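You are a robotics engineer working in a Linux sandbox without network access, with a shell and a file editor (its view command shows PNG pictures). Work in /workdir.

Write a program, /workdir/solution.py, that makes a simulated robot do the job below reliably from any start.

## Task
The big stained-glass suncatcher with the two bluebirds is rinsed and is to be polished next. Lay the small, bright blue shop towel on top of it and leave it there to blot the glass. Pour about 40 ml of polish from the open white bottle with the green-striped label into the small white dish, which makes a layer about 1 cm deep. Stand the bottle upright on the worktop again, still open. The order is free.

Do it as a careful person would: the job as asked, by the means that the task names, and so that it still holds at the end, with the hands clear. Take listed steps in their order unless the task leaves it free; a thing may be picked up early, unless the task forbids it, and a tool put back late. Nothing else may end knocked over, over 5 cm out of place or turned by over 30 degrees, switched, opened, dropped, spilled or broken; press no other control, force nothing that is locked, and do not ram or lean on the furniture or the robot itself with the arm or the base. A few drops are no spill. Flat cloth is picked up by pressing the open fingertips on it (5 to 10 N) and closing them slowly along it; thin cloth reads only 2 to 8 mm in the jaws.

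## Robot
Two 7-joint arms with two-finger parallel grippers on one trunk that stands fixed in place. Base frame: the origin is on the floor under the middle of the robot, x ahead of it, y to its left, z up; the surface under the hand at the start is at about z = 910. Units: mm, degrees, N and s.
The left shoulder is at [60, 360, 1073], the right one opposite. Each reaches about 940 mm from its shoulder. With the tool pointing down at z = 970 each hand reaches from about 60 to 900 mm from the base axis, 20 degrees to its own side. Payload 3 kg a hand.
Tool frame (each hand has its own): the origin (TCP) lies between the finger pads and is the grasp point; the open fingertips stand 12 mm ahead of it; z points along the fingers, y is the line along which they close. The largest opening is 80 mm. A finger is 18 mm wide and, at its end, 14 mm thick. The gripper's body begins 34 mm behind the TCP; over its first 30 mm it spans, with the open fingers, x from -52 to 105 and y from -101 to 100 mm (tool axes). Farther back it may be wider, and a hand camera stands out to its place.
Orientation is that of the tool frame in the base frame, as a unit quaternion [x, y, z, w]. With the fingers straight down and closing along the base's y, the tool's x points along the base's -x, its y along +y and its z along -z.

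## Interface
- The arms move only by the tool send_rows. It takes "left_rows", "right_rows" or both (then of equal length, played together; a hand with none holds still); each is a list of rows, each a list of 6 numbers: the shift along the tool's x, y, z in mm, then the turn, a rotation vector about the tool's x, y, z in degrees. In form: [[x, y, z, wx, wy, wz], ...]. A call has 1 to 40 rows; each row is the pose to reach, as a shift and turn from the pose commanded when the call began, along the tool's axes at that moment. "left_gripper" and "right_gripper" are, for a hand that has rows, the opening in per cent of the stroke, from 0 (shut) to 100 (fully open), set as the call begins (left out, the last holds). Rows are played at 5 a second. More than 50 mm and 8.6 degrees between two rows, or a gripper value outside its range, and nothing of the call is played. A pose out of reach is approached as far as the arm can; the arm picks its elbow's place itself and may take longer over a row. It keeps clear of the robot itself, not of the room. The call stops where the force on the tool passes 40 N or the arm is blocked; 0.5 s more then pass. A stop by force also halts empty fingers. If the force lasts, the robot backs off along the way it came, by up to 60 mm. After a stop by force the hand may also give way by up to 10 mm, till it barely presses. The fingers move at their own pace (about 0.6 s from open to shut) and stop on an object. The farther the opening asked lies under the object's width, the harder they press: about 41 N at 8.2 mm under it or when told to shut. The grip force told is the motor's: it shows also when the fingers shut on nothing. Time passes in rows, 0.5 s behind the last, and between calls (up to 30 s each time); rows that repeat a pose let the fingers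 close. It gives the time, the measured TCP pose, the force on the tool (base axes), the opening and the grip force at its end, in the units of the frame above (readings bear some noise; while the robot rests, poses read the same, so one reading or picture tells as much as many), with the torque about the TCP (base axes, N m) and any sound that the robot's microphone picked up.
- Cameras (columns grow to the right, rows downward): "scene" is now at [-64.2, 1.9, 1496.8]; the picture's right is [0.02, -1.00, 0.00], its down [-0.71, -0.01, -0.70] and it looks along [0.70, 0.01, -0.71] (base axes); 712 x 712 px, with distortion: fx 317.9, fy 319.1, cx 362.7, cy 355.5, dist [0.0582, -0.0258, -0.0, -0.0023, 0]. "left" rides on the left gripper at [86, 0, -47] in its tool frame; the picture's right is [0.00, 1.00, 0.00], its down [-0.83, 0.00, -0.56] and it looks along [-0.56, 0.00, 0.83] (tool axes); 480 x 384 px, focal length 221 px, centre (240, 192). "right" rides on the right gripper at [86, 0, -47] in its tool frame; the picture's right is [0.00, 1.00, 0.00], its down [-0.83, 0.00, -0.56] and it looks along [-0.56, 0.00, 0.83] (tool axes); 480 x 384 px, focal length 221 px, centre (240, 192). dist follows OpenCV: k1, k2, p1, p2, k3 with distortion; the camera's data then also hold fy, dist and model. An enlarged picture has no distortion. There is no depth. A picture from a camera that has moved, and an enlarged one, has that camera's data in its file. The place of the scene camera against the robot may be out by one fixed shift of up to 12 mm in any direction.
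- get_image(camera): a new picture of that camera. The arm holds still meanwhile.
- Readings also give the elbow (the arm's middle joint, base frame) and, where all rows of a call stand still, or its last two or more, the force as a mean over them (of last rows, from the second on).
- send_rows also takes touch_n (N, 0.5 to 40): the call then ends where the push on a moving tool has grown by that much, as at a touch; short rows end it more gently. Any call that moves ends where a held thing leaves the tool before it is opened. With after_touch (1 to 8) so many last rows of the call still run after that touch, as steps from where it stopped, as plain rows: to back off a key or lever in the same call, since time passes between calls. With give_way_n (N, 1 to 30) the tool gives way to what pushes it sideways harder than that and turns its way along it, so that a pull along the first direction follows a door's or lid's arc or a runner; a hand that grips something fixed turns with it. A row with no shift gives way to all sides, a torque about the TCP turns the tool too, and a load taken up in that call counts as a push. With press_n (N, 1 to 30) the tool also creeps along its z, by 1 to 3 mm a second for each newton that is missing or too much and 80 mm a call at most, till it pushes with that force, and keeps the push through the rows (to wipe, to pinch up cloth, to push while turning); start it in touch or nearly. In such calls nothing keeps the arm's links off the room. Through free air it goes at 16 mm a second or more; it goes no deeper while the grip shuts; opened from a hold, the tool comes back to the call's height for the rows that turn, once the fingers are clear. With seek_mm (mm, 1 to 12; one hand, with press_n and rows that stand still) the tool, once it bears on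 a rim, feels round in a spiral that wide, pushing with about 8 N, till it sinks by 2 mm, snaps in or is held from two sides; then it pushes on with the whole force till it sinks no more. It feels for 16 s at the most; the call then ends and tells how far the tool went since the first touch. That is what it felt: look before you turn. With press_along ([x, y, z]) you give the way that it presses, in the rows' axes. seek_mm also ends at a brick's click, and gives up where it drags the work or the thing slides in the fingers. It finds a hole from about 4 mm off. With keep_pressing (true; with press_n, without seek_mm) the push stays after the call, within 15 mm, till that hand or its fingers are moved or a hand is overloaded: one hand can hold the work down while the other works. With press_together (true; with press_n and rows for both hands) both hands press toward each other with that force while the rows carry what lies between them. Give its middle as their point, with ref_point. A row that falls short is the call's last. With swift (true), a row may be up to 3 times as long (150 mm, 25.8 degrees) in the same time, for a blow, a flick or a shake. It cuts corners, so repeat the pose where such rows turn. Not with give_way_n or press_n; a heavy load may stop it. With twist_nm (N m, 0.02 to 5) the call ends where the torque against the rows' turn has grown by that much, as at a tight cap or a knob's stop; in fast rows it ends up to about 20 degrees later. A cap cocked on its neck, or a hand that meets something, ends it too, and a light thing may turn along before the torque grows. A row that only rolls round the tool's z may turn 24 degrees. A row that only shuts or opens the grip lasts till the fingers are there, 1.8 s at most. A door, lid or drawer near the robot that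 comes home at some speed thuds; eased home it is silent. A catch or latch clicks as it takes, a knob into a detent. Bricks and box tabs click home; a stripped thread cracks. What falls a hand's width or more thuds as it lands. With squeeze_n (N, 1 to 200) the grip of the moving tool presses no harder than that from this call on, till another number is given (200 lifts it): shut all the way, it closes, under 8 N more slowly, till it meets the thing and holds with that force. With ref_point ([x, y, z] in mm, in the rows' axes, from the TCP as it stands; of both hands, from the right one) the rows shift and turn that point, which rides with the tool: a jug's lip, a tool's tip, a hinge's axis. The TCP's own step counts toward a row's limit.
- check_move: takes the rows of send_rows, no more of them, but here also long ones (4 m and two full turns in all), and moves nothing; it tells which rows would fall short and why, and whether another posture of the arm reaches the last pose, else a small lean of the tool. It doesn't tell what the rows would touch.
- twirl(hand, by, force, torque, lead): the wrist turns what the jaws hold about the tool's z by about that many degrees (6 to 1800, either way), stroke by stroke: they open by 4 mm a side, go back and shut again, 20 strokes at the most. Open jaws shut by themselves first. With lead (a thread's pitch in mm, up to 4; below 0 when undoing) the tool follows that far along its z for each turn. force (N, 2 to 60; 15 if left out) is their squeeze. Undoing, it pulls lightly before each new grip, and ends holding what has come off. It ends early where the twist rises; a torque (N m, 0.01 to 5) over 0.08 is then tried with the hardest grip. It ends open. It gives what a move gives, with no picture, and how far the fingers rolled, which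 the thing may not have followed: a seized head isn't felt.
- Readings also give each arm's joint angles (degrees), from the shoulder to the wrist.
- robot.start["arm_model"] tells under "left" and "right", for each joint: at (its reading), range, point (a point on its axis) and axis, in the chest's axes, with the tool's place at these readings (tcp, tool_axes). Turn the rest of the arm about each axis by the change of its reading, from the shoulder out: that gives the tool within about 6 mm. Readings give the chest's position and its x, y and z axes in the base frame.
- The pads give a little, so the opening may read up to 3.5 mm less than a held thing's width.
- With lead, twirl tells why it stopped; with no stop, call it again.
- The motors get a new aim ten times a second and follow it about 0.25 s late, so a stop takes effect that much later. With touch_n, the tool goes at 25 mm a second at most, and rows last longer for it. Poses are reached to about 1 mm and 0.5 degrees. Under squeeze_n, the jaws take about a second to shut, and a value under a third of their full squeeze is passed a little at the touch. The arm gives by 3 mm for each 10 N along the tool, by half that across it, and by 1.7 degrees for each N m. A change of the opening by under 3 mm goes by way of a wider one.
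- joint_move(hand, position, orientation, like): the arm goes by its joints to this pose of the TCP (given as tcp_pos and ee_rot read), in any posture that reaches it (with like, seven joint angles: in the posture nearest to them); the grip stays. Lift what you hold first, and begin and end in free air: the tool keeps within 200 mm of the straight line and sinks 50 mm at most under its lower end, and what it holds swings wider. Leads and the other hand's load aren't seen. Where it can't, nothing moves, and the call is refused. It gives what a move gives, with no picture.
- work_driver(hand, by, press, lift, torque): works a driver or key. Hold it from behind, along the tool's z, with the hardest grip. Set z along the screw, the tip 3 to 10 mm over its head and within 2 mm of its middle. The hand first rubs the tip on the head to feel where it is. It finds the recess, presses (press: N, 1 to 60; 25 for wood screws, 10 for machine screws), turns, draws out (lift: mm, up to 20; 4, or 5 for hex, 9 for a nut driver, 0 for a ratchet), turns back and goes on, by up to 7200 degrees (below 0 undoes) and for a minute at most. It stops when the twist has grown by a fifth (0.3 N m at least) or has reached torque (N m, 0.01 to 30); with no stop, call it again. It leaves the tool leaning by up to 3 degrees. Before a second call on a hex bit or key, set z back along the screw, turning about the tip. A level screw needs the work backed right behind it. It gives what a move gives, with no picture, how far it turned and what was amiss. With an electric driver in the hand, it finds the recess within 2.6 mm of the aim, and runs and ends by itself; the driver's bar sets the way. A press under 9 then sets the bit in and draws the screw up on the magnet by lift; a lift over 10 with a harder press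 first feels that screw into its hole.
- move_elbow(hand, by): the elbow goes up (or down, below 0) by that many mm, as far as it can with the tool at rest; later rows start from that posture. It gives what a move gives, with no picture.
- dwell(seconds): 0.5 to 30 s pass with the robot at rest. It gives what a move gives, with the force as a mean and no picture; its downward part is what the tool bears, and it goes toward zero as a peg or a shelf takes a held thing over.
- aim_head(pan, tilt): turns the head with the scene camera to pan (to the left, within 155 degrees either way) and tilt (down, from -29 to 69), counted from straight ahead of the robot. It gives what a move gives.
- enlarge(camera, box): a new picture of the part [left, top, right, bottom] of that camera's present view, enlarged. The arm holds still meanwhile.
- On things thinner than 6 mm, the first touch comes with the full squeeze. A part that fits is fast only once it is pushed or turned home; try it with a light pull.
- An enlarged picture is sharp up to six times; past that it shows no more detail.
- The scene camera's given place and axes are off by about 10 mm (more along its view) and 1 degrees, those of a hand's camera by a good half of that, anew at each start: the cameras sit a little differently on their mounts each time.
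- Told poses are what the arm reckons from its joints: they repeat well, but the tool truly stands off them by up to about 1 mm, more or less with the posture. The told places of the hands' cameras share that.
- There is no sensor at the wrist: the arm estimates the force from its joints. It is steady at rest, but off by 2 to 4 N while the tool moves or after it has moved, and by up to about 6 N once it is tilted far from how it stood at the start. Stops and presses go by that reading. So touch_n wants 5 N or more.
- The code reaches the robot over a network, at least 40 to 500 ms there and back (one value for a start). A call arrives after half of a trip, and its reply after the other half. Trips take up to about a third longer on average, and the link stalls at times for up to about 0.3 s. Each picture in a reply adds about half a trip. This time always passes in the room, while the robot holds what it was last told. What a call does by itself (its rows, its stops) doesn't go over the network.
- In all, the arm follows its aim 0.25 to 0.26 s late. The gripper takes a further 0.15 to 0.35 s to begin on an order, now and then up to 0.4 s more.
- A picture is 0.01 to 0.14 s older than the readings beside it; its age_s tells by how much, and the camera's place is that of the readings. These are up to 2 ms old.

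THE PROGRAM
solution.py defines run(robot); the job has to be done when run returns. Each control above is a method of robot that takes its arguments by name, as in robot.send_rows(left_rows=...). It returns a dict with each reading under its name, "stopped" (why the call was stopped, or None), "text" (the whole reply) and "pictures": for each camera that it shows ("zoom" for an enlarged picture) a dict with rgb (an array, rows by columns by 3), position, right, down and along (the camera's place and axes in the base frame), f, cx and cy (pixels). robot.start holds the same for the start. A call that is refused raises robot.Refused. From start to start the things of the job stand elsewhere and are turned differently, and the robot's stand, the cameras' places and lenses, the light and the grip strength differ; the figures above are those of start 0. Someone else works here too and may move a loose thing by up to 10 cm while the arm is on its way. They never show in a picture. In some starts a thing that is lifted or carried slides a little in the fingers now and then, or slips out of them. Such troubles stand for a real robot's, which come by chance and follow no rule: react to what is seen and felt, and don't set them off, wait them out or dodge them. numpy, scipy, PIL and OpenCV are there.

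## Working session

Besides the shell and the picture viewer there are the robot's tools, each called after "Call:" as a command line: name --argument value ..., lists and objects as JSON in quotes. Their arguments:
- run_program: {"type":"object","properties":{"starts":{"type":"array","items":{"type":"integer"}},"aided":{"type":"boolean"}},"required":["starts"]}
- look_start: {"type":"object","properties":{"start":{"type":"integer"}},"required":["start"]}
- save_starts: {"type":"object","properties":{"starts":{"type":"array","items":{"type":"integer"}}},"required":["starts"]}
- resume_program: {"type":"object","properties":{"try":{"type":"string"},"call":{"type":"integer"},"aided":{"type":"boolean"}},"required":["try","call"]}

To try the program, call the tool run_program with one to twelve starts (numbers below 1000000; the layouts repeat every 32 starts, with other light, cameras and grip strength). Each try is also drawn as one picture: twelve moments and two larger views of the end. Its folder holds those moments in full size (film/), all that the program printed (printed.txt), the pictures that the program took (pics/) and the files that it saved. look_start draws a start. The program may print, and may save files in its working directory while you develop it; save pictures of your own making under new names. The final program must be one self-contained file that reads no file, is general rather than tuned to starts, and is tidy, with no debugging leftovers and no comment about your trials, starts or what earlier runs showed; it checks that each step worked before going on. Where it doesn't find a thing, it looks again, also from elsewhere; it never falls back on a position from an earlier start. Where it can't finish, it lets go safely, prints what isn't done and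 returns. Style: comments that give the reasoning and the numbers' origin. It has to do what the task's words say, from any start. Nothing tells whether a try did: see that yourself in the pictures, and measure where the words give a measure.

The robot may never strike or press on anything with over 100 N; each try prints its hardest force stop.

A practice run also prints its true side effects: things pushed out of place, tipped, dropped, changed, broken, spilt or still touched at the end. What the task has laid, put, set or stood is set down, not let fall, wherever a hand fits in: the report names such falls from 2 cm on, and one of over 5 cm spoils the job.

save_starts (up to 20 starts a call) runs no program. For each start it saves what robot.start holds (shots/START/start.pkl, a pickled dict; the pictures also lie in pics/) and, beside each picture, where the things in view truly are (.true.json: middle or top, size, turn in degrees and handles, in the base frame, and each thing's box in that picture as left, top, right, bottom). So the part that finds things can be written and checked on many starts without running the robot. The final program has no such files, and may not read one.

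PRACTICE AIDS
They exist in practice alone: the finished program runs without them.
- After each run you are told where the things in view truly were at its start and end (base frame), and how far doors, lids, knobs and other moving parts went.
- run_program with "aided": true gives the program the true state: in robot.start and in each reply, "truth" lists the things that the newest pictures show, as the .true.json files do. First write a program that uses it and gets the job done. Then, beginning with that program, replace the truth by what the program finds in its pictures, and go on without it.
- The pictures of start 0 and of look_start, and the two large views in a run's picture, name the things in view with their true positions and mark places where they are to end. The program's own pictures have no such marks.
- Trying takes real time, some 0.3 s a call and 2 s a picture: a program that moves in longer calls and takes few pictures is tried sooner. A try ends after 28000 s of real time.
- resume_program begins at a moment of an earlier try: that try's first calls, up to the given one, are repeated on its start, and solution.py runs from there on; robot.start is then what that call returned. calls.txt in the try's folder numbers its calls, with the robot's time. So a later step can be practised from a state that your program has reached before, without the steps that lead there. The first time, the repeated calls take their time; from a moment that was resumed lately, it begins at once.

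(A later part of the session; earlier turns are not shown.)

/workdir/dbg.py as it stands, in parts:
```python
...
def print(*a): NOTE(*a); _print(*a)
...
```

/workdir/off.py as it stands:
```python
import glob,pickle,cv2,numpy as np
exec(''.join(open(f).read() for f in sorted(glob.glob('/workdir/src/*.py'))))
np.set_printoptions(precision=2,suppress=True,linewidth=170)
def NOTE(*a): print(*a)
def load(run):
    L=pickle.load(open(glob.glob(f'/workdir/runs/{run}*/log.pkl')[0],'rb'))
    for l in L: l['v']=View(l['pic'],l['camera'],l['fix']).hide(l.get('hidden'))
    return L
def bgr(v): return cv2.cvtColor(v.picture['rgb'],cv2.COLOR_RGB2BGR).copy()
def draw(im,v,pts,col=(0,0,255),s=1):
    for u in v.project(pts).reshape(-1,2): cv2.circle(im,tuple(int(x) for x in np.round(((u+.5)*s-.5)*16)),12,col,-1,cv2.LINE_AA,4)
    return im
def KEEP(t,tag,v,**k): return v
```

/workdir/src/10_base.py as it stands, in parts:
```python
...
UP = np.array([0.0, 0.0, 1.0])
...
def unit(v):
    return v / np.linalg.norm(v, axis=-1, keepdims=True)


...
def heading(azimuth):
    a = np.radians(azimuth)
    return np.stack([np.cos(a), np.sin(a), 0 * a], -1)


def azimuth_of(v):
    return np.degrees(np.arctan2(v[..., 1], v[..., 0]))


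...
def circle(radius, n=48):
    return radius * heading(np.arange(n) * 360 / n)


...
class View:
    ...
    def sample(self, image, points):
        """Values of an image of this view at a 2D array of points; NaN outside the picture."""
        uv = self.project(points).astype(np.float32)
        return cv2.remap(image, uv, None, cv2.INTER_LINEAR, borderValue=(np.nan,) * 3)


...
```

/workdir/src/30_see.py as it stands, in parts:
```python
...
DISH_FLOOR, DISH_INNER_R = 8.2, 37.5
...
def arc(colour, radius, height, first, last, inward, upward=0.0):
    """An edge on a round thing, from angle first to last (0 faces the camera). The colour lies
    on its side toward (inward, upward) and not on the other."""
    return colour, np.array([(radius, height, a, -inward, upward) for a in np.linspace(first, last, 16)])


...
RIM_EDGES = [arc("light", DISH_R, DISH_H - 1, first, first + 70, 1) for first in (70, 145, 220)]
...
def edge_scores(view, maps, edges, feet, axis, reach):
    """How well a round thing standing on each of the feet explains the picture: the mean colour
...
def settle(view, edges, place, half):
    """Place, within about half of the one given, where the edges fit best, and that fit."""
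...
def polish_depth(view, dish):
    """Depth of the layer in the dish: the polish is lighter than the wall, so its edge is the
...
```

Call:
run_program --starts '[40,42,44,45,46,48]'

```text
start 40: the program ran to its end; ended at 463 s after 221 calls; force stops 0; side effects: none; picture: runs/022_start40/film.png
truly, at the start (base frame, mm): shop towel middle [911.0, -14.0, 919.0], its own corners [[841.0, 64.0, 916.0], [846.0, -98.0, 922.0], [984.0, -77.0, 937.0], [981.0, 60.0, 925.0]], 82% lying open; bluebird suncatcher middle [713.0, -232.0, 923.0], turned -88.0 degrees; polish bottle middle [324.0, -9.0, 984.0], turned -145.0 degrees; polish dish middle [321.0, 181.0, 933.0], turned 147.0 degrees; granite worktop top [630.0, 572.0, 910.0], turned -90.0 degrees; polish bottle cap middle [400.0, 0.0, 918.0], turned -90.0 degrees; mixer tap spout middle [752.0, -425.0, 1188.0], turned to 0.0 degrees (shut 0.0, open 60.0); stained paper towel middle [690.0, 332.0, 911.0], its own corners [[554.0, 449.0, 910.0], [548.0, 222.0, 910.0], [826.0, 214.0, 911.0], [832.0, 442.0, 910.0]], 100% lying open; fresh paper towel middle [877.0, -150.0, 1393.0], its own corners [[859.0, -37.0, 1289.0], [858.0, -263.0, 1289.0], [945.0, -263.0, 1446.0], [945.0, -37.0, 1446.0]], 42% lying open; stained paper towel middle [685.0, 95.0, 911.0], its own corners [[543.0, 205.0, 910.0], [549.0, -22.0, 911.0], [827.0, -15.0, 912.0], [821.0, 212.0, 911.0]], 100% lying open
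truly, at the end (base frame, mm): shop towel middle [705.0, -228.0, 934.0], its own corners [[623.0, -168.0, 944.0], [642.0, -298.0, 936.0], [781.0, -295.0, 928.0], [762.0, -148.0, 945.0]], 77% lying open; bluebird suncatcher middle [713.0, -232.0, 923.0], turned -88.0 degrees; polish bottle middle [324.0, -11.0, 984.0], turned -145.0 degrees; polish dish middle [321.0, 181.0, 933.0], turned 147.0 degrees; granite worktop top [630.0, 572.0, 910.0], turned -90.0 degrees; bottle cap middle [536.0, -758.0, 939.0], turned -152.0 degrees; mixer tap spout middle [752.0, -425.0, 1188.0], turned to 0.0 degrees (shut 0.0, open 60.0)
truly, parts that move: mixer tap spout turns from 0 (shut) to 60 (open) degrees: 0 at the start, 0 to 0 on the way, 0 at the end; towel unit drawer slides from 0 (shut) to 475 (open) mm: 0 at the start, 0 to 0 on the way, 0 at the end; tap lever turns from 0 (shut) to 40 (open) degrees: 0 at the start, 0 to 0 on the way, 0 at the end; supply unit drawer slides from 0 (shut) to 475 (open) mm: 0 at the start, 0 to 0 on the way, 0 at the end
While pouring the polish and standing the bottle up again: the bottle is not where it was.
While pouring the polish and standing the bottle up again: the bottle is not where it was.
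While pouring the polish and standing the bottle up again: the bottle is not where it was.
Done: pouring the polish and standing the bottle up again
Done: laying the towel on the suncatcher
The dish holds about 38 ml.
plan 1.2 right 165.0 165.0 [ | plan 1.2 right 165.0 165.0 [ | plan 1.2 right 165.0 165.0 [ | plan 1.2 right 165.0 165.0 [ | 0.0 | at 82.0 | 0.0 | at 86.5 | 20.0 | at 89.1 | 36.4 | at 89.3 | 37.6

start 42: the program ran to its end; ended at 277 s after 166 calls; force stops 0; side effects: none; picture: runs/022_start42/film.png
truly, at the start (base frame, mm): shop towel middle [861.0, -14.0, 919.0], its own corners [[791.0, 64.0, 916.0], [796.0, -98.0, 922.0], [934.0, -77.0, 937.0], [931.0, 60.0, 925.0]], 82% lying open; bluebird suncatcher middle [663.0, -232.0, 923.0], turned -88.0 degrees; polish bottle middle [303.0, 65.0, 984.0], turned -89.0 degrees; polish dish middle [339.0, 350.0, 933.0], turned 31.0 degrees; granite worktop top [580.0, 572.0, 910.0], turned -90.0 degrees; fresh paper towel middle [827.0, -150.0, 1393.0], its own corners [[809.0, -37.0, 1289.0], [808.0, -263.0, 1289.0], [895.0, -263.0, 1446.0], [895.0, -37.0, 1446.0]], 42% lying open; stained paper towel middle [635.0, 95.0, 911.0], its own corners [[493.0, 205.0, 910.0], [499.0, -22.0, 911.0], [777.0, -15.0, 912.0], [771.0, 212.0, 911.0]], 100% lying open; polish bottle cap middle [350.0, 0.0, 918.0], turned -90.0 degrees; mixer tap spout middle [702.0, -425.0, 1188.0], turned to 0.0 degrees (shut 0.0, open 60.0); stained paper towel middle [640.0, 332.0, 911.0], its own corners [[504.0, 450.0, 910.0], [498.0, 222.0, 910.0], [776.0, 214.0, 911.0], [782.0, 442.0, 910.0]], 100% lying open; heart suncatcher middle [543.0, 520.0, 912.0], turned -82.0 degrees
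truly, at the end (base frame, mm): shop towel middle [652.0, -224.0, 933.0], its own corners [[563.0, -172.0, 935.0], [597.0, -301.0, 935.0], [736.0, -282.0, 929.0], [698.0, -137.0, 944.0]], 78% lying open; bluebird suncatcher middle [663.0, -232.0, 923.0], turned -88.0 degrees; polish bottle middle [302.0, 65.0, 984.0], turned -89.0 degrees; polish dish middle [339.0, 350.0, 933.0], turned 31.0 degrees; granite worktop top [580.0, 572.0, 910.0], turned -90.0 degrees; mixer tap spout middle [702.0, -425.0, 1188.0], turned to 0.0 degrees (shut 0.0, open 60.0); bottle cap middle [486.0, -758.0, 939.0], turned -152.0 degrees
truly, parts that move: mixer tap spout turns from 0 (shut) to 60 (open) degrees: 0 at the start, 0 to 0 on the way, 0 at the end; towel unit drawer slides from 0 (shut) to 475 (open) mm: 0 at the start, 0 to 0 on the way, 0 at the end; tap lever turns from 0 (shut) to 40 (open) degrees: 0 at the start, 0 to 0 on the way, 0 at the end; supply unit drawer slides from 0 (shut) to 475 (open) mm: 0 at the start, 0 to 0 on the way, 0 at the end
Done: pouring the polish and standing the bottle up again
Done: laying the towel on the suncatcher
The dish holds about 37 ml.
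plan 0.87 right 150.0 150.0  | 0.0 | 0.0 | at 82.0 | 0.0 | at 86.5 | 23.6 | 24.0 | at 88.6 | 37.2

start 44: the program ran to its end; ended at 278 s after 183 calls; force stops 0; side effects: none; picture: runs/022_start44/film.png
truly, at the start (base frame, mm): shop towel middle [911.0, -14.0, 919.0], its own corners [[841.0, 64.0, 916.0], [846.0, -98.0, 922.0], [984.0, -77.0, 937.0], [981.0, 60.0, 925.0]], 82% lying open; bluebird suncatcher middle [713.0, -232.0, 923.0], turned -88.0 degrees; polish bottle middle [360.0, 59.0, 984.0], turned 11.0 degrees; polish dish middle [460.0, 319.0, 933.0], turned -4.0 degrees; granite worktop top [630.0, 572.0, 910.0], turned -90.0 degrees; fresh paper towel middle [877.0, -150.0, 1393.0], its own corners [[859.0, -37.0, 1289.0], [858.0, -263.0, 1289.0], [945.0, -263.0, 1446.0], [945.0, -37.0, 1446.0]], 42% lying open; stained paper towel middle [690.0, 332.0, 911.0], its own corners [[554.0, 449.0, 910.0], [548.0, 222.0, 910.0], [826.0, 214.0, 911.0], [832.0, 442.0, 910.0]], 100% lying open; heart suncatcher middle [593.0, 520.0, 912.0], turned -82.0 degrees; mixer tap spout middle [752.0, -425.0, 1188.0], turned to 0.0 degrees (shut 0.0, open 60.0); stained paper towel middle [685.0, 95.0, 911.0], its own corners [[543.0, 205.0, 910.0], [549.0, -22.0, 911.0], [827.0, -15.0, 912.0], [821.0, 212.0, 911.0]], 100% lying open; polish bottle cap middle [400.0, 0.0, 918.0], turned -90.0 degrees; star suncatcher middle [747.0, 523.0, 912.0], turned -76.0 degrees; patina bottle cap middle [935.0, 220.0, 1053.0], turned -100.0 degrees; leaf suncatcher middle [619.0, 634.0, 912.0], turned -96.0 degrees
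truly, at the end (base frame, mm): shop towel middle [704.0, -233.0, 934.0], its own corners [[623.0, -175.0, 944.0], [640.0, -300.0, 934.0], [780.0, -301.0, 927.0], [761.0, -153.0, 945.0]], 75% lying open; bluebird suncatcher middle [713.0, -232.0, 923.0], turned -88.0 degrees; polish bottle middle [360.0, 59.0, 984.0], turned 11.0 degrees; polish dish middle [460.0, 319.0, 933.0], turned -4.0 degrees; granite worktop top [630.0, 572.0, 910.0], turned -90.0 degrees; bottle cap middle [536.0, -758.0, 939.0], turned -152.0 degrees; mixer tap spout middle [752.0, -425.0, 1188.0], turned to 0.0 degrees (shut 0.0, open 60.0)
truly, parts that move: mixer tap spout turns from 0 (shut) to 60 (open) degrees: 0 at the start, 0 to 0 on the way, 0 at the end; towel unit drawer slides from 0 (shut) to 475 (open) mm: 0 at the start, 0 to 0 on the way, 0 at the end; tap lever turns from 0 (shut) to 40 (open) degrees: 0 at the start, 0 to 0 on the way, 0 at the end; supply unit drawer slides from 0 (shut) to 475 (open) mm: 0 at the start, 0 to 0 on the way, 0 at the end
Done: pouring the polish and standing the bottle up again
Done: laying the towel on the suncatcher
The dish holds about 37 ml.
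plan 0.96 left 102.0 120.0 [ | 0.4 | at 82.0 | 0.0 | at 86.5 | 20.0 | at 89.1 | 37.2

start 45: the program ran to its end; ended at 663 s after 493 calls; force stops 0; side effects: none; picture: runs/022_start45/film.png
truly, at the start (base frame, mm): shop towel middle [911.0, -14.0, 919.0], its own corners [[841.0, 64.0, 916.0], [846.0, -98.0, 922.0], [984.0, -77.0, 937.0], [981.0, 60.0, 925.0]], 82% lying open; bluebird suncatcher middle [713.0, -232.0, 923.0], turned -88.0 degrees; polish bottle middle [477.0, 48.0, 984.0], turned 171.0 degrees; polish dish middle [408.0, 424.0, 933.0], turned -74.0 degrees; granite worktop top [630.0, 572.0, 910.0], turned -90.0 degrees; polish bottle cap middle [400.0, 0.0, 918.0], turned -90.0 degrees; stained paper towel middle [685.0, 95.0, 911.0], its own corners [[543.0, 205.0, 910.0], [549.0, -22.0, 911.0], [827.0, -15.0, 912.0], [821.0, 212.0, 911.0]], 100% lying open; heart suncatcher middle [593.0, 520.0, 912.0], turned -82.0 degrees; stained paper towel middle [690.0, 332.0, 911.0], its own corners [[554.0, 449.0, 910.0], [548.0, 222.0, 910.0], [826.0, 214.0, 911.0], [832.0, 442.0, 910.0]], 100% lying open; mixer tap spout middle [752.0, -425.0, 1188.0], turned to 0.0 degrees (shut 0.0, open 60.0)
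truly, at the end (base frame, mm): shop towel middle [710.0, -226.0, 933.0], its own corners [[635.0, -156.0, 946.0], [643.0, -295.0, 938.0], [782.0, -298.0, 929.0], [774.0, -151.0, 944.0]], 78% lying open; bluebird suncatcher middle [713.0, -232.0, 923.0], turned -88.0 degrees; polish bottle middle [475.0, 50.0, 984.0], turned 168.0 degrees; polish dish middle [408.0, 424.0, 933.0], turned -74.0 degrees; granite worktop top [630.0, 572.0, 910.0], turned -90.0 degrees; bottle cap middle [536.0, -758.0, 939.0], turned -152.0 degrees; mixer tap spout middle [752.0, -425.0, 1188.0], turned to 0.0 degrees (shut 0.0, open 60.0)
truly, parts that move: mixer tap spout turns from 0 (shut) to 60 (open) degrees: 0 at the start, 0 to 0 on the way, 0 at the end; towel unit drawer slides from 0 (shut) to 475 (open) mm: 0 at the start, 0 to 0 on the way, 0 at the end; tap lever turns from 0 (shut) to 40 (open) degrees: 0 at the start, 0 to 0 on the way, 0 at the end; supply unit drawer slides from 0 (shut) to 475 (open) mm: 0 at the start, 0 to 0 on the way, 0 at the end
While pouring the polish and standing the bottle up again: the dish is not in sight.
While pouring the polish and standing the bottle up again: the dish is not in sight.
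While pouring the polish and standing the bottle up again: the dish is not in sight.
While pouring the polish and standing the bottle up again: the dish is not in sight.
While pouring the polish and standing the bottle up again: the dish is not in sight.
NOT DONE: pouring the polish and standing the bottle up again
Done: laying the towel on the suncatcher
The dish holds about 0 ml.
plan 0.71 left -120.0 -120.0 | plan 0.71 left -120.0 -120.0 | plan 0.71 left -120.0 -120.0 | plan 0.71 left -120.0 -120.0 | plan 0.71 left -120.0 -120.0

start 46: the program ran to its end; ended at 294 s after 159 calls; force stops 0; side effects: none; picture: runs/022_start46/film.png
truly, at the start (base frame, mm): shop towel middle [911.0, -114.0, 919.0], its own corners [[841.0, -36.0, 916.0], [846.0, -198.0, 922.0], [984.0, -177.0, 937.0], [981.0, -40.0, 925.0]], 82% lying open; bluebird suncatcher middle [713.0, -332.0, 923.0], turned -88.0 degrees; polish bottle middle [376.0, -9.0, 984.0], turned 74.0 degrees; polish dish middle [313.0, 344.0, 933.0], turned -177.0 degrees; granite worktop top [630.0, 472.0, 910.0], turned -90.0 degrees; fresh paper towel middle [877.0, -250.0, 1393.0], its own corners [[858.0, -137.0, 1289.0], [858.0, -363.0, 1289.0], [945.0, -363.0, 1446.0], [945.0, -137.0, 1446.0]], 42% lying open; mixer tap spout middle [752.0, -525.0, 1188.0], turned to 0.0 degrees (shut 0.0, open 60.0); polish bottle cap middle [400.0, -100.0, 918.0], turned -90.0 degrees; heart suncatcher middle [593.0, 420.0, 912.0], turned -82.0 degrees; stained paper towel middle [690.0, 232.0, 911.0], its own corners [[554.0, 349.0, 910.0], [548.0, 122.0, 910.0], [826.0, 114.0, 911.0], [832.0, 342.0, 910.0]], 100% lying open; fresh paper towel middle [925.0, -250.0, 1380.0], its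 own corners [[945.0, -137.0, 1446.0], [945.0, -363.0, 1446.0], [860.0, -363.0, 1400.0], [860.0, -137.0, 1400.0]], 51% lying open; stained paper towel middle [685.0, -5.0, 911.0], its own corners [[543.0, 105.0, 910.0], [549.0, -122.0, 911.0], [827.0, -115.0, 912.0], [821.0, 112.0, 911.0]], 100% lying open; star suncatcher middle [747.0, 423.0, 912.0], turned -76.0 degrees; leaf suncatcher middle [619.0, 534.0, 912.0], turned -96.0 degrees
truly, at the end (base frame, mm): shop towel middle [710.0, -322.0, 933.0], its own corners [[631.0, -256.0, 942.0], [645.0, -394.0, 936.0], [785.0, -393.0, 930.0], [771.0, -244.0, 944.0]], 78% lying open; bluebird suncatcher middle [713.0, -332.0, 923.0], turned -88.0 degrees; polish bottle middle [375.0, -9.0, 984.0], turned 74.0 degrees; polish dish middle [313.0, 344.0, 933.0], turned -177.0 degrees; granite worktop top [630.0, 472.0, 910.0], turned -90.0 degrees; mixer tap spout middle [752.0, -525.0, 1188.0], turned to 0.0 degrees (shut 0.0, open 60.0)
truly, parts that move: mixer tap spout turns from 0 (shut) to 60 (open) degrees: 0 at the start, 0 to 0 on the way, 0 at the end; towel unit drawer slides from 0 (shut) to 475 (open) mm: 0 at the start, 0 to 0 on the way, 0 at the end; supply unit drawer slides from 0 (shut) to 475 (open) mm: 0 at the start, 0 to 0 on the way, 0 at the end; tap lever turns from 0 (shut) to 40 (open) degrees: 0 at the start, 0 to 0 on the way, 0 at the end
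Done: pouring the polish and standing the bottle up again
Done: laying the towel on the suncatcher
The dish holds about 37 ml.
plan 0.61 right 168.0 150.0  | 0.4 | at 82.0 | 0.4 | at 86.5 | 18.8 | at 89.2 | 37.2

start 48: the program ran to its end; ended at 272 s after 145 calls; force stops 0; side effects: none; picture: runs/022_start48/film.png
truly, at the start (base frame, mm): shop towel middle [861.0, 36.0, 919.0], its own corners [[791.0, 114.0, 916.0], [796.0, -48.0, 922.0], [934.0, -27.0, 937.0], [931.0, 110.0, 925.0]], 82% lying open; bluebird suncatcher middle [663.0, -182.0, 923.0], turned -88.0 degrees; polish bottle middle [427.0, 262.0, 984.0], turned -116.0 degrees; polish dish middle [304.0, 299.0, 933.0], turned -51.0 degrees; granite worktop top [580.0, 622.0, 910.0], turned -90.0 degrees; mixer tap spout middle [702.0, -375.0, 1188.0], turned to 0.0 degrees (shut 0.0, open 60.0); fresh paper towel middle [827.0, -100.0, 1393.0], its own corners [[809.0, 13.0, 1289.0], [808.0, -213.0, 1289.0], [895.0, -213.0, 1446.0], [895.0, 13.0, 1446.0]], 42% lying open; heart suncatcher middle [543.0, 570.0, 912.0], turned -82.0 degrees; stained paper towel middle [640.0, 382.0, 911.0], its own corners [[504.0, 500.0, 910.0], [498.0, 272.0, 910.0], [776.0, 264.0, 911.0], [782.0, 492.0, 910.0]], 100% lying open; star suncatcher middle [697.0, 573.0, 912.0], turned -76.0 degrees; leaf suncatcher middle [569.0, 684.0, 912.0], turned -96.0 degrees; tap lever middle [790.0, -435.0, 989.0], turned to 0.0 degrees (shut 0.0, open 40.0); supply unit drawer middle [464.0, 530.0, 788.0], slid to 0.0 (shut 0.0, open 475.0); stained paper towel middle [635.0, 145.0, 911.0], its own corners [[493.0, 255.0, 910.0], [499.0, 28.0, 911.0], [777.0, 35.0, 912.0], [771.0, 262.0,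 911.0]], 100% lying open
truly, at the end (base frame, mm): shop towel middle [651.0, -178.0, 934.0], its own corners [[564.0, -127.0, 941.0], [597.0, -254.0, 935.0], [735.0, -235.0, 929.0], [699.0, -91.0, 944.0]], 76% lying open; bluebird suncatcher middle [663.0, -182.0, 923.0], turned -88.0 degrees; polish bottle middle [427.0, 263.0, 984.0], turned -123.0 degrees; polish dish middle [304.0, 299.0, 933.0], turned -51.0 degrees; granite worktop top [580.0, 622.0, 910.0], turned -90.0 degrees; bottle cap middle [486.0, -708.0, 939.0], turned -152.0 degrees; mixer tap spout middle [702.0, -375.0, 1188.0], turned to 0.0 degrees (shut 0.0, open 60.0)
truly, parts that move: mixer tap spout turns from 0 (shut) to 60 (open) degrees: 0 at the start, 0 to 0 on the way, 0 at the end; tap lever turns from 0 (shut) to 40 (open) degrees: 0 at the start, 0 to 0 on the way, 0 at the end; supply unit drawer slides from 0 (shut) to 475 (open) mm: 0 at the start, 0 to 0 on the way, 0 at the end; towel unit drawer slides from 0 (shut) to 475 (open) mm: 0 at the start, 0 to 0 on the way, 0 at the end
The bottle slid in the fingers; gripping it anew.
Done: pouring the polish and standing the bottle up again
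Done: laying the towel on the suncatcher
The dish holds about 39 ml.
plan 0.72 right 132.0 150.0  | 0.0 | at 82.0 | 0.4 | at 86.5 | 20.0 | at 89.1 | 39.2
```

```bash
cd /workdir; grep -v "^slide" runs/022_start45/notes.txt | head -48 | cut -c1-120; echo; grep -v "^slide" runs/022_start40/notes.txt | head -40 | cut -c1-120; grep -h "^below\|^heart \[" runs/022*/notes.txt | tr '\n' ';'
```

```text
fix right [ 2.1  0.5 -8.9  0.   0.2 -0.1] [-9.1 -6.1 -6.5  0.4 -0.6  0. ]
done? [904.3 -11.7 925. ] 21640.0 [ 702.6 -232.2  925. ]
towel [911.9 -14.3 922. ] 20368.0
towel [914.4 -13.9 922. ] 19316.0
touch [864.2 -32.8 926.8]
pinch 2.0
heart [ 703.2 -231.9  925. ]
pinch 2.0
heart None
done? [ 722.5 -229.7  925. ] 20512.0 [ 703.2 -231.9  925. ]
sight scene (26.0, 148.0) [476.7  48.9 910. ] 0.63 0.86
sight scene (45.0, 46.0) [407.4 425.7 910. ] 0.92 0.95
plan 0.71 left -120.0 -120.0 [107.  -34.1 -86.3 110.1  40.5  84.9  76.3]
fix left [ -1.6   7.1 -15.8  -0.2  -0.1  -0.4] [-7.5 -6.3 -6.6  0.4 -0.7  0. ]
sight left (26.0, 148.0) [475.5  50.6 910. ] 0.24 0.48
sight left (26.0, 148.0) [476.   50.2 910. ] 0.26 0.55
sight left (26.0, 148.0) [477.   50.2 910. ] 0.54 0.68
sight left (26.0, 148.0) [476.4  50.  910. ] 0.27 0.58
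last look [476.4  50.  910. ] 0.9032152
sight scene (45.0, 46.0) [407.3 425.6 910. ] 0.96 0.96
sight scene (45.0, 46.0) [407.4 425.7 910. ] 0.96 0.96
sight scene (45.0, 46.0) [407.3 425.6 910. ] 0.96 0.96
sight scene (45.0, 46.0) [407.2 425.7 910. ] 0.95 0.96
sight scene (45.0, 46.0) [407.3 425.6 910. ] 0.96 0.96
sight scene (45.0, 46.0) [407.4 425.7 910. ] 0.96 0.96
sight scene (45.0, 46.0) [407.3 425.6 910. ] 0.92 0.96
sight left (45.0, 46.0) [375.2 416.2 910. ] 0.32 0.2
sight left (45.0, 46.0) [368.7 473.7 910. ] 0.29 0.22
sight left (45.0, 46.0) [465.1 429.4 910. ] 0.27 0.18
sight left (45.0, 46.0) [536.8 496.8 910. ] 0.21 0.18
down -0.2 [1.2, -1.7, 0.7] 
While pouring the polish and standing the bottle up again: the dish is not in sight.
sight scene (26.0, 148.0) [477.1  48.4 910. ] 0.63 0.86
sight scene (45.0, 46.0) [407.4 425.7 910. ] 0.93 0.95
plan 0.71 left -120.0 -120.0 [107.2 -34.1 -86.4 110.   40.5  84.8  76.3]
sight left (26.0, 148.0) [475.9  50.  910. ] 0.23 0.47
sight left (26.0, 148.0) [476.3  49.8 910. ] 0.25 0.56
sight left (26.0, 148.0) [477.1  50.1 910. ] 0.54 0.66
sight left (26.0, 148.0) [477.   49.4 910. ] 0.26 0.6
last look [476.6  49.4 910. ] 0.9047761
sight scene (45.0, 46.0) [407.3 425.6 910. ] 0.96 0.96
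sight scene (45.0, 46.0) [407.4 425.7 910. ] 0.96 0.96
sight scene (45.0, 46.0) [407.3 425.6 910. ] 0.96 0.96
sight scene (45.0, 46.0) [407.2 425.7 910. ] 0.95 0.96
sight scene (45.0, 46.0) [407.3 425.6 910. ] 0.96 0.96
sight scene (45.0, 46.0) [407.4 425.7 910. ] 0.96 0.96
sight scene (45.0, 46.0) [407.3 425.6 910. ] 0.92 0.96
sight left (45.0, 46.0) [375.2 416.4 910. ] 0.33 0.2

fix right [ -0.8   4.3 -10.   -0.3  -0.1  -0.5] [-6.  10.9 -4.8 -0.8  0.5 -0. ]
done? [905.4 -12.5 925. ] 22132.0 [ 701.9 -236.2  925. ]
towel [918.3 -20.5 922. ] 18032.0
towel [915.1 -14.9 922. ] 18432.0
touch [864.7 -34.1 925.8]
pinch 2.1
heart [ 702.8 -233.7  925. ]
pinch 2.1
heart None
done? [ 721.6 -233.9  925. ] 19264.0 [ 702.8 -233.7  925. ]
sight scene (26.0, 148.0) [323.4 -10.8 910. ] 0.46 0.86
sight scene (45.0, 46.0) [320.  179.6 910. ] 0.94 0.97
plan 1.2 right 165.0 165.0 [ 53.7  18.6 -37.9  88.5  58.7 139.5  47.6]
sight right (26.0, 148.0) [324.9  -8.9 910. ] 0.27 0.52
sight right (26.0, 148.0) [324.5  -9.3 910. ] 0.24 0.45
sight right (26.0, 148.0) [323.9  -9.9 910. ] 0.44 0.56
sight right (26.0, 148.0) [324.   -9.8 910. ] 0.28 0.44
sight right (26.0, 148.0) [255.4   8.8 910. ] 0.27 0.14
While pouring the polish and standing the bottle up again: the bottle is not where it was.
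sight scene (26.0, 148.0) [323.4 -10.8 910. ] 0.46 0.86
sight scene (45.0, 46.0) [319.9 179.5 910. ] 0.94 0.97
plan 1.2 right 165.0 165.0 [ 53.7  18.6 -38.   88.5  58.7 139.5  47.6]
sight right (26.0, 148.0) [324.9  -9.1 910. ] 0.27 0.53
sight right (26.0, 148.0) [324.2  -9.4 910. ] 0.23 0.44
sight right (26.0, 148.0) [284.7   1.5 910. ] 0.21 0.16
While pouring the polish and standing the bottle up again: the bottle is not where it was.
sight scene (26.0, 148.0) [323.4 -10.8 910. ] 0.46 0.86
sight scene (45.0, 46.0) [320.  179.6 910. ] 0.94 0.97
plan 1.2 right 165.0 165.0 [ 53.7  18.6 -37.9  88.5  58.7 139.5  47.6]
sight right (26.0, 148.0) [324.9  -8.9 910. ] 0.28 0.53
sight right (26.0, 148.0) [324.5  -9.5 910. ] 0.27 0.45
sight right (26.0, 148.0) [284.9  -0.6 910. ] 0.21 0.16
While pouring the polish and standing the bottle up again: the bottle is not where it was.
sight scene (26.0, 148.0) [323.4 -10.8 910. ] 0.46 0.86
sight scene (45.0, 46.0) [319.9 179.6 910. ] 0.94 0.97
plan 1.2 right 165.0 165.0 [ 53.7  18.6 -38.   88.5  58.7 139.5  47.6]
sight right (26.0, 148.0) [324.9  -8.9 910. ] 0.28 0.52
sight right (26.0, 148.0) [324.5  -9.5 910. ] 0.26 0.45
sight right (26.0, 148.0) [324.6  -9.9 910. ] 0.44 0.54
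sight right (26.0, 148.0) [324.   -9.8 910. ] 0.28 0.45
heart [ 702.8 -233.7  925. ];below 0.33;below 0.34;below 0.42;below 0.38;heart [ 652.1 -231.6  925. ];below 0.19;below 0.21;below 0.19;heart [ 702.7 -233.7  925. ];below 0.34;below 0.35;below 0.3;heart [ 703.2 -231.9  925. ];heart [ 703.2 -331.5  925. ];below 0.36;below 0.38;below 0.37;heart [ 653.4 -182.1  925. ];below 0.31;below 0.29;below 0.28;
```

```bash
cd /workdir && cat > t23.py <<'E'
from off import *
ims=[]
L=load('022_start45'); G=[e for e in L if e['tag']=='gauge']; ims+= [bgr(G[0]['v'])]
L=load('022_start42'); G=[e for e in L if e['tag']=='below']; ims+= [draw(bgr(G[0]['v']),G[0]['v'],G[0]['dish']+circle(45,36)+45*UP)]
G=[e for e in L if e['tag']=='heart']; ims+= [bgr(G[0]['v'])]
L=load('022_start40'); G=[e for e in L if e['tag']=='sight' and e['camera']=='right']
print(len(G),[(round(float(e['fit']),2)) for e in G[:16]])
for e in G[:6]:
    im=bgr(e['v']); 
    for r,z in ((11.2,148),(15.5,131.3),(26,95),(26,81),(26,2)): draw(im,e['v'],e['place']+circle(r,24)+z*UP)
    s=min(480/im.shape[1],384/im.shape[0]); im=cv2.resize(im,None,fx=s,fy=s); o=np.zeros((384,480,3),np.uint8); o[:im.shape[0],:im.shape[1]]=im[:384,:480]; ims.append(o)
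cv2.imwrite('v/holds.png',np.vstack([np.hstack(ims[k:k+3]) for k in range(0,len(ims),3)]))
E
python t23.py
```

```text
20 [0.52, 0.45, 0.56, 0.44, 0.14, 0.53, 0.44, 0.16, 0.53, 0.45, 0.16, 0.52, 0.45, 0.54, 0.45, 0.62]
```

View /workdir/v/holds.png

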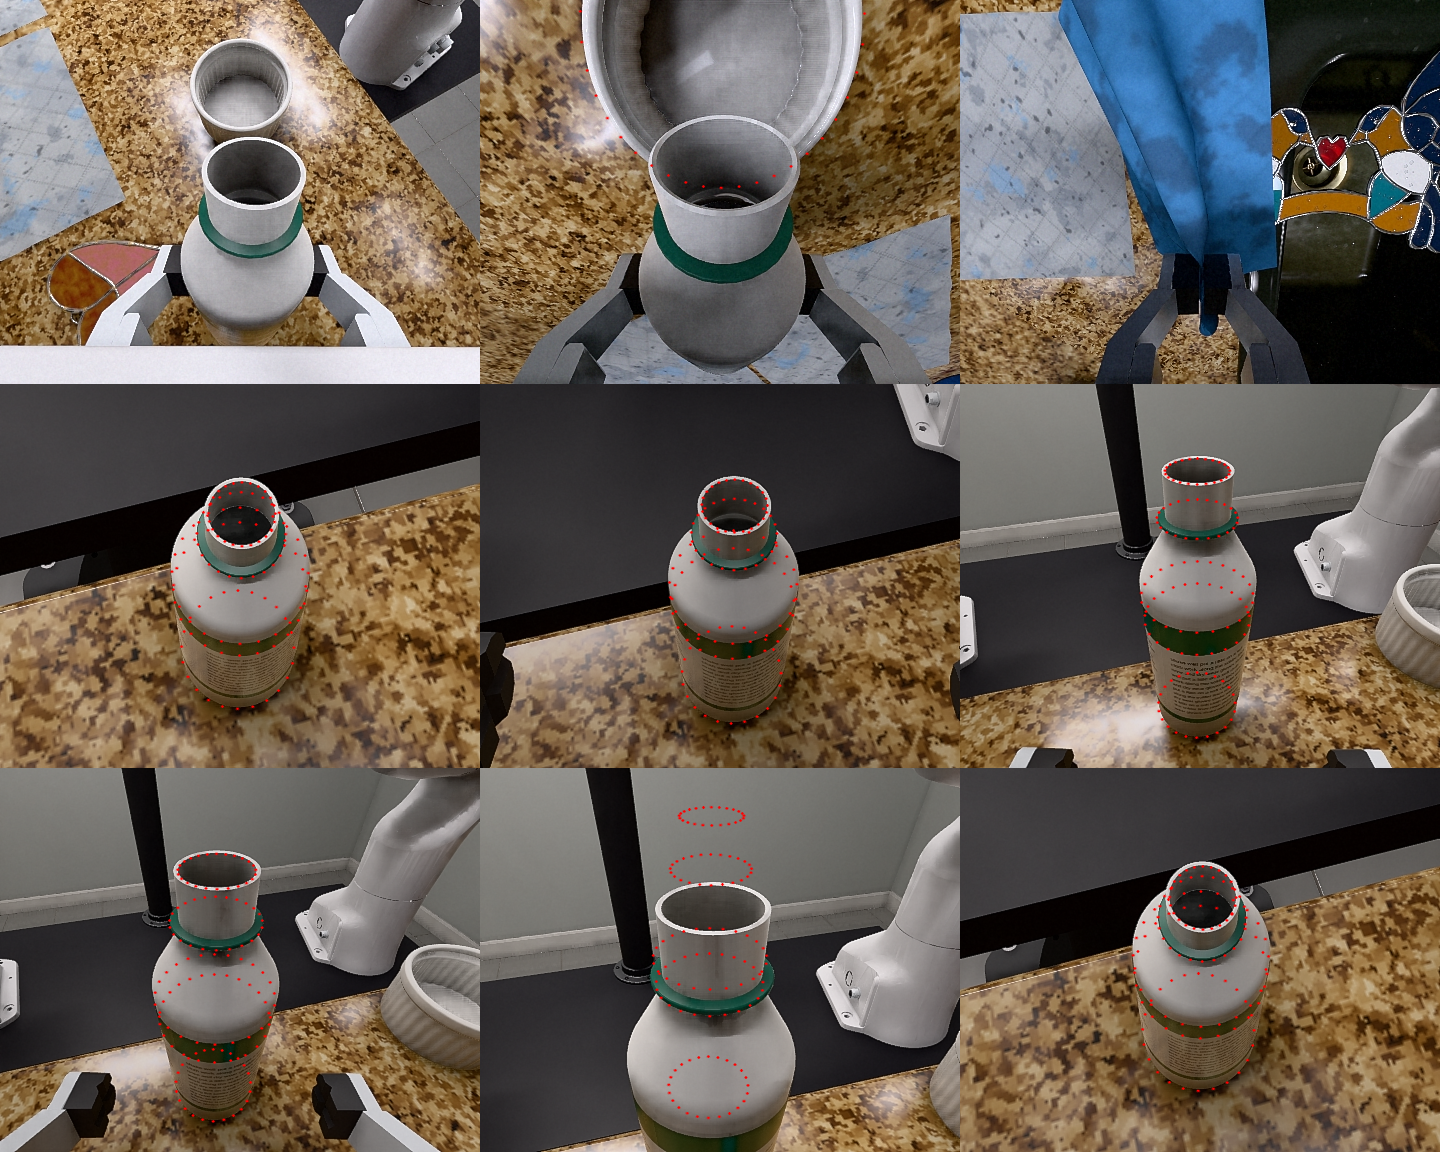

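```bash
cd /workdir && cat > t24.py <<'E'
from off import *
import matplotlib
matplotlib.use('Agg')
import matplotlib.pyplot as plt
E
python t24.py 2>&1 | tail -1; cat > t24.py <<'E'
from off import *
ims=[]
def polar(v,d,z=46):
    az=azimuth_of(v.place-d)+np.arange(0,360,1.5); r=np.arange(25,55,0.15)
    P=d+r[:,None,None]*heading(az)[None]+z*UP
    return cv2.cvtColor(np.nan_to_num(v.sample(v.rgb,P)).astype(np.uint8),cv2.COLOR_RGB2BGR)
for run in ('021_start33','021_start35','021_start39','022_start40','022_start42','022_start44','022_start46','022_start48'):
    N=[e for e in load(run) if e['tag']=='near']
    for e in (N[0],N[-1]):
        d,f=settle(e['v'],RIM_EDGES,e['dish'],4); ims.append(polar(e['v'],d))
L=load('022_start45'); e=[e for e in L if e['tag']=='gauge'][0]; ims.append(polar(e['v'],np.array([408,424.,910])))
e=[e for e in L if e['tag']=='sight' and e['camera']=='left' and e['size'][0]==45][0]; ims.append(polar(e['v'],np.array([408,424.,910])))
for im in ims:
    for r in (35,40,45): im[int((r-25)/.15),::8]=(0,0,255)
cv2.imwrite('v/holds.png',np.vstack([np.hstack(ims[k:k+6]) for k in range(0,len(ims),6)]))
E
python t24.py; grep -h "^sight" runs/02[12]*/notes.txt | sed 's/\[.*\]//' | awk '{k=$2=="scene"?"scene":"hand"; print k,$3,$NF}' | sort | awk '{k=$1" "$2; a[k]=a[k]" "$3} END{for(k in a)print k,a[k]}' | python -c "
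import sys,collections
for l in sys.stdin:
    w=l.split(); print(w[:2],sorted(collections.Counter(round(float(x)*20)/20 for x in w[2:]).items()))"
```

```text
ModuleNotFoundError: No module named 'matplotlib'
['hand', '(45.0,'] [(0.1, 1), (0.15, 2), (0.2, 18), (0.25, 2), (0.55, 4), (0.6, 8), (0.65, 1), (0.7, 18), (0.75, 3), (0.8, 8), (0.85, 1)]
['scene', '(26.0,'] [(0.85, 22), (0.9, 3)]
['scene', '(45.0,'] [(0.15, 4), (0.2, 5), (0.3, 4), (0.85, 1), (0.9, 1), (0.95, 77), (1.0, 4)]
['hand', '(26.0,'] [(0.15, 4), (0.2, 1), (0.45, 12), (0.5, 7), (0.55, 18), (0.6, 10), (0.65, 5), (0.7, 6), (0.8, 2)]
```

View /workdir/v/holds.png

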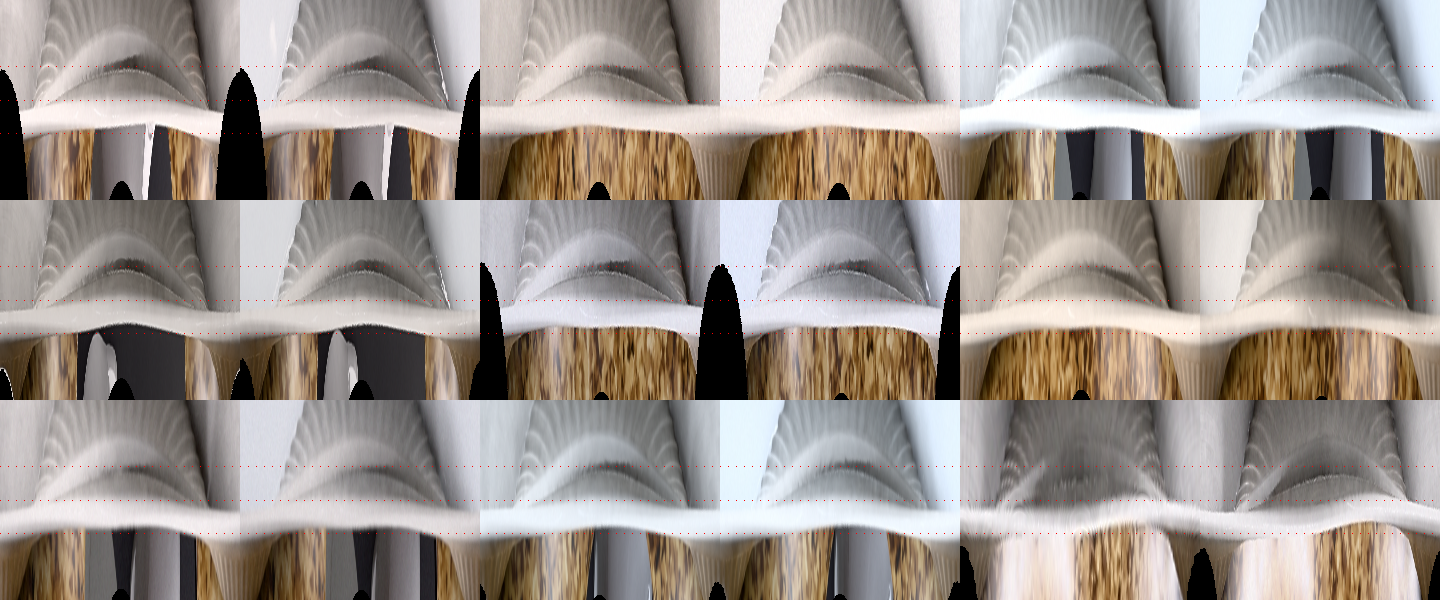

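```bash
cd /workdir && cat > t25.py <<'E'
from off import *
import off
_cm=colour_maps
def cm(v):
    m=_cm(v); m['shade']=np.where(m['pale']>0.5,m['light'],np.nan).astype(np.float32); return m
off.colour_maps=cm
def NOTE(*a): pass
off.NOTE=NOTE
IN=[arc('shade',41.5,45.5,f,f+70,-1) for f in (50,145,240)]
NEAR=[arc('shade',44.5,45.,-50,50,1)]
V={'in':IN,'in+near':IN+NEAR,'both':IN+RIM_EDGES}
def row(v,d0,ref=None):
    d,f=settle(v,RIM_EDGES,d0,4); ref=d if ref is None else ref; t=unit((ref-v.place)*[1,1,0]); s=np.cross(UP,t)
    o='old %.2f dep %.1f'%(f,polish_depth(v,d))
    for k,E in V.items():
        p,f=settle(v,E,d0,10); o+=' | %s %.2f %+.1f %+.1f dep %.1f'%(k,f,(p-ref)@t,(p-ref)@s,polish_depth(v,p))
    return o
for run in ('021_start33','021_start35','021_start39','022_start40','022_start42','022_start44','022_start46','022_start48','018_start4','018_start30'):
    N=[e for e in load(run) if e['tag']=='near']
    for e in (N[0],N[-1]): print(run[4:],row(e['v'],e['dish']))
L=load('022_start45'); e=[e for e in L if e['tag']=='gauge'][0]; print(row(e['v'],e['dish'],np.array([408,424.,910])))
S=[e for e in L if e['tag']=='sight' and e['camera']=='left' and e['size'][0]==45]
e=S[0]; print(row(e['v'],e['dish'],np.array([408,424.,910])))
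for e in S[:4]: print('false',[round(float(settle(e['v'],E,e['place'],10)[1]),2) for E in V.values()])
E
python t25.py
```

```text
start33 old 0.86 dep -0.8 | in 0.63 -1.4 -0.9 dep 1.2 | in+near 0.52 -1.5 -0.7 dep 1.2 | both 0.73 -0.1 -0.1 dep -0.6
start33 old 0.84 dep 9.3 | in 0.57 -1.2 -0.8 dep 10.6 | in+near 0.48 -1.5 -0.6 dep 10.9 | both 0.69 -0.1 -0.0 dep 9.4
start35 old 0.94 dep 0.4 | in 0.50 -0.8 -0.7 dep 1.4 | in+near 0.54 -0.4 -0.6 dep 0.9 | both 0.72 -0.1 -0.1 dep 0.5
start35 old 0.94 dep 9.9 | in 0.46 -0.7 -0.8 dep 10.8 | in+near 0.51 -0.2 -0.8 dep 10.2 | both 0.69 +0.1 -0.3 dep 9.8
start39 old 0.90 dep 0.3 | in 0.47 -1.2 -0.8 dep 1.9 | in+near 0.51 -0.5 -0.4 dep 1.0 | both 0.68 +0.1 -0.3 dep 0.3
start39 old 0.92 dep 9.8 | in 0.50 -1.2 -0.5 dep 11.2 | in+near 0.58 -1.1 -0.3 dep 11.2 | both 0.71 -0.0 -0.1 dep 9.9
start40 old 0.95 dep -0.2 | in 0.63 -1.8 -0.1 dep 2.1 | in+near 0.65 -0.9 +0.4 dep 0.8 | both 0.79 -0.2 -0.1 dep -0.0
start40 old 0.93 dep 9.3 | in 0.56 -1.5 -0.2 dep 11.0 | in+near 0.57 -0.6 +0.8 dep 10.0 | both 0.74 -0.2 -0.1 dep 9.5
start42 old 0.92 dep 0.1 | in 0.49 -1.0 -1.0 dep 1.4 | in+near 0.41 -0.3 -0.9 dep 0.6 | both 0.70 -0.1 -0.1 dep 0.2
start42 old 0.92 dep 9.2 | in 0.48 -0.8 -1.0 dep 10.1 | in+near 0.40 -0.8 -0.8 dep 10.1 | both 0.69 +0.0 -0.2 dep 9.2
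start44 old 0.88 dep -0.0 | in 0.61 -1.5 -0.8 dep 1.9 | in+near 0.66 -1.6 -0.7 dep 2.0 | both 0.74 -0.1 -0.2 dep 0.1
start44 old 0.87 dep 9.4 | in 0.58 -1.6 +0.9 dep 11.0 | in+near 0.63 -1.7 +0.7 dep 11.2 | both 0.72 -0.1 -0.0 dep 9.5
start46 old 0.92 dep -0.1 | in 0.54 -1.2 -0.7 dep 1.6 | in+near 0.55 -1.3 +0.8 dep 1.4 | both 0.73 -0.2 -0.1 dep 0.2
start46 old 0.93 dep 9.1 | in 0.49 -1.3 -0.6 dep 10.6 | in+near 0.53 -1.2 +0.9 dep 10.7 | both 0.70 +0.1 -0.1 dep 9.1
start48 old 0.88 dep 0.2 | in 0.59 -1.5 -0.4 dep 2.1 | in+near 0.66 -1.3 -0.3 dep 1.9 | both 0.72 -0.0 -0.1 dep 0.3
start48 old 0.87 dep 9.8 | in 0.52 -1.5 -0.4 dep 11.6 | in+near 0.60 -1.4 -0.2 dep 11.4 | both 0.69 -0.0 -0.1 dep 9.9
start4 old 0.98 dep 0.1 | in 0.56 -1.2 -0.6 dep 1.6 | in+near 0.56 -1.6 -0.2 dep 2.1 | both 0.76 -0.2 -0.0 dep 0.4
start4 old 0.98 dep 10.1 | in 0.51 -1.5 -0.4 dep 11.8 | in+near 0.53 -1.7 -0.4 dep 12.0 | both 0.75 -0.1 -0.2 dep 10.3
start30 old 0.96 dep 0.9 | in 0.48 +0.2 -1.0 dep 0.6 | in+near 0.53 +0.1 -0.7 dep 0.8 | both 0.72 -0.0 -0.1 dep 0.9
start30 old 0.96 dep 10.0 | in 0.45 -0.5 -1.0 dep 10.6 | in+near 0.51 -0.3 -0.9 dep 10.3 | both 0.70 +0.1 -0.2 dep 9.9
old 0.43 dep -2.8 | in 0.68 +0.2 -1.0 dep -1.6 | in+near 0.69 +0.2 -1.1 dep -1.5 | both 0.54 +1.1 -1.1 dep -2.5
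old 0.47 dep -2.8 | in 0.70 -0.2 -0.3 dep -2.5 | in+near 0.76 -0.3 -0.4 dep -2.4 | both 0.57 +0.7 -1.8 dep -2.8
false [0.09, 0.02, 0.11]
false [0.07, 0.05, 0.15]
false [0.05, 0.06, 0.1]
false [0.1, 0.11, 0.14]
```

```bash
cd /workdir && cat > t26.py <<'E'
from off import *
import off
_cm=colour_maps
def cm(v):
    m=_cm(v); m['shade']=np.where(m['pale']>0.5,m['light'],np.nan).astype(np.float32); return m
off.colour_maps=cm
off.NOTE=lambda *a:None
data=[]
for run in ('021_start33','021_start35','021_start39','022_start40','022_start42','022_start44','022_start46','022_start48','018_start4','018_start30'):
    e=[e for e in load(run) if e['tag']=='near'][-1]; v=e['v']; d,f=settle(v,RIM_EDGES,e['dish'],4); data.append((v,d,cm(v)))
for r in (40,40.5,41,41.5):
  for z in (44.5,45.5):
    IN=[arc('shade',r,z,f,f+70,-1) for f in (50,145,240)]
    o=[]
    for v,d,m in data:
        p,f=settle(v,IN,d,4); t=unit((d-v.place)*[1,1,0]); o.append([(p-d)@t,(p-d)@np.cross(UP,t),f,edge_scores(v,m,IN,p[None],UP,.5)[0]])
    o=np.array(o); print(r,z,o.mean(0),o.std(0))
L=load('022_start45'); e=[e for e in L if e['tag']=='sight' and e['camera']=='left' and e['size'][0]==45][0]
IN=[arc('shade',40.7,45,f,f+70,-1) for f in (50,145,240)]
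def strip(v,d):
    h=np.arange(50,0,-0.1); wall=DISH_INNER_R*heading(azimuth_of(d-v.place)+np.arange(-70,70.1,0.3))
    im=cv2.cvtColor(np.nan_to_num(v.sample(v.rgb,d+wall+h[:,None,None]*UP)).astype(np.uint8),cv2.COLOR_RGB2BGR)
    for z in (8.2,18.2,38.2): im[int((50-z)*10),::10]=(0,0,255)
    return im
p,f=settle(e['v'],IN,e['dish'],10); print(p,f,e['dish'])
ims=[strip(e['v'],p)]
for run in ('022_start44','022_start42'):
    e=[e for e in load(run) if e['tag']=='near'][0]; ims.append(strip(e['v'],settle(e['v'],IN,e['dish'],10)[0]))
cv2.imwrite('v/holds.png',np.hstack(ims))
E
python t26.py
```

```text
40 44.5 [0.68 1.11 0.5  0.29] [0.17 0.21 0.02 0.03]
40 45.5 [-0.25  0.79  0.52  0.3 ] [0.16 0.22 0.02 0.02]
40.5 44.5 [0.34 0.5  0.53 0.32] [0.17 0.24 0.02 0.02]
40.5 45.5 [-0.64  0.23  0.54  0.35] [0.18 0.16 0.02 0.02]
41 44.5 [-0.08  0.09  0.54  0.36] [0.21 0.16 0.02 0.03]
41 45.5 [-1.02 -0.06  0.54  0.34] [0.18 0.21 0.03 0.04]
41.5 44.5 [-0.45 -0.23  0.53  0.31] [0.25 0.34 0.03 0.04]
41.5 45.5 [-1.21 -0.48  0.51  0.28] [0.35 0.5  0.05 0.04]
[406.4 423.9 910. ] 0.75524217 [407.3 425.6 910. ]
```

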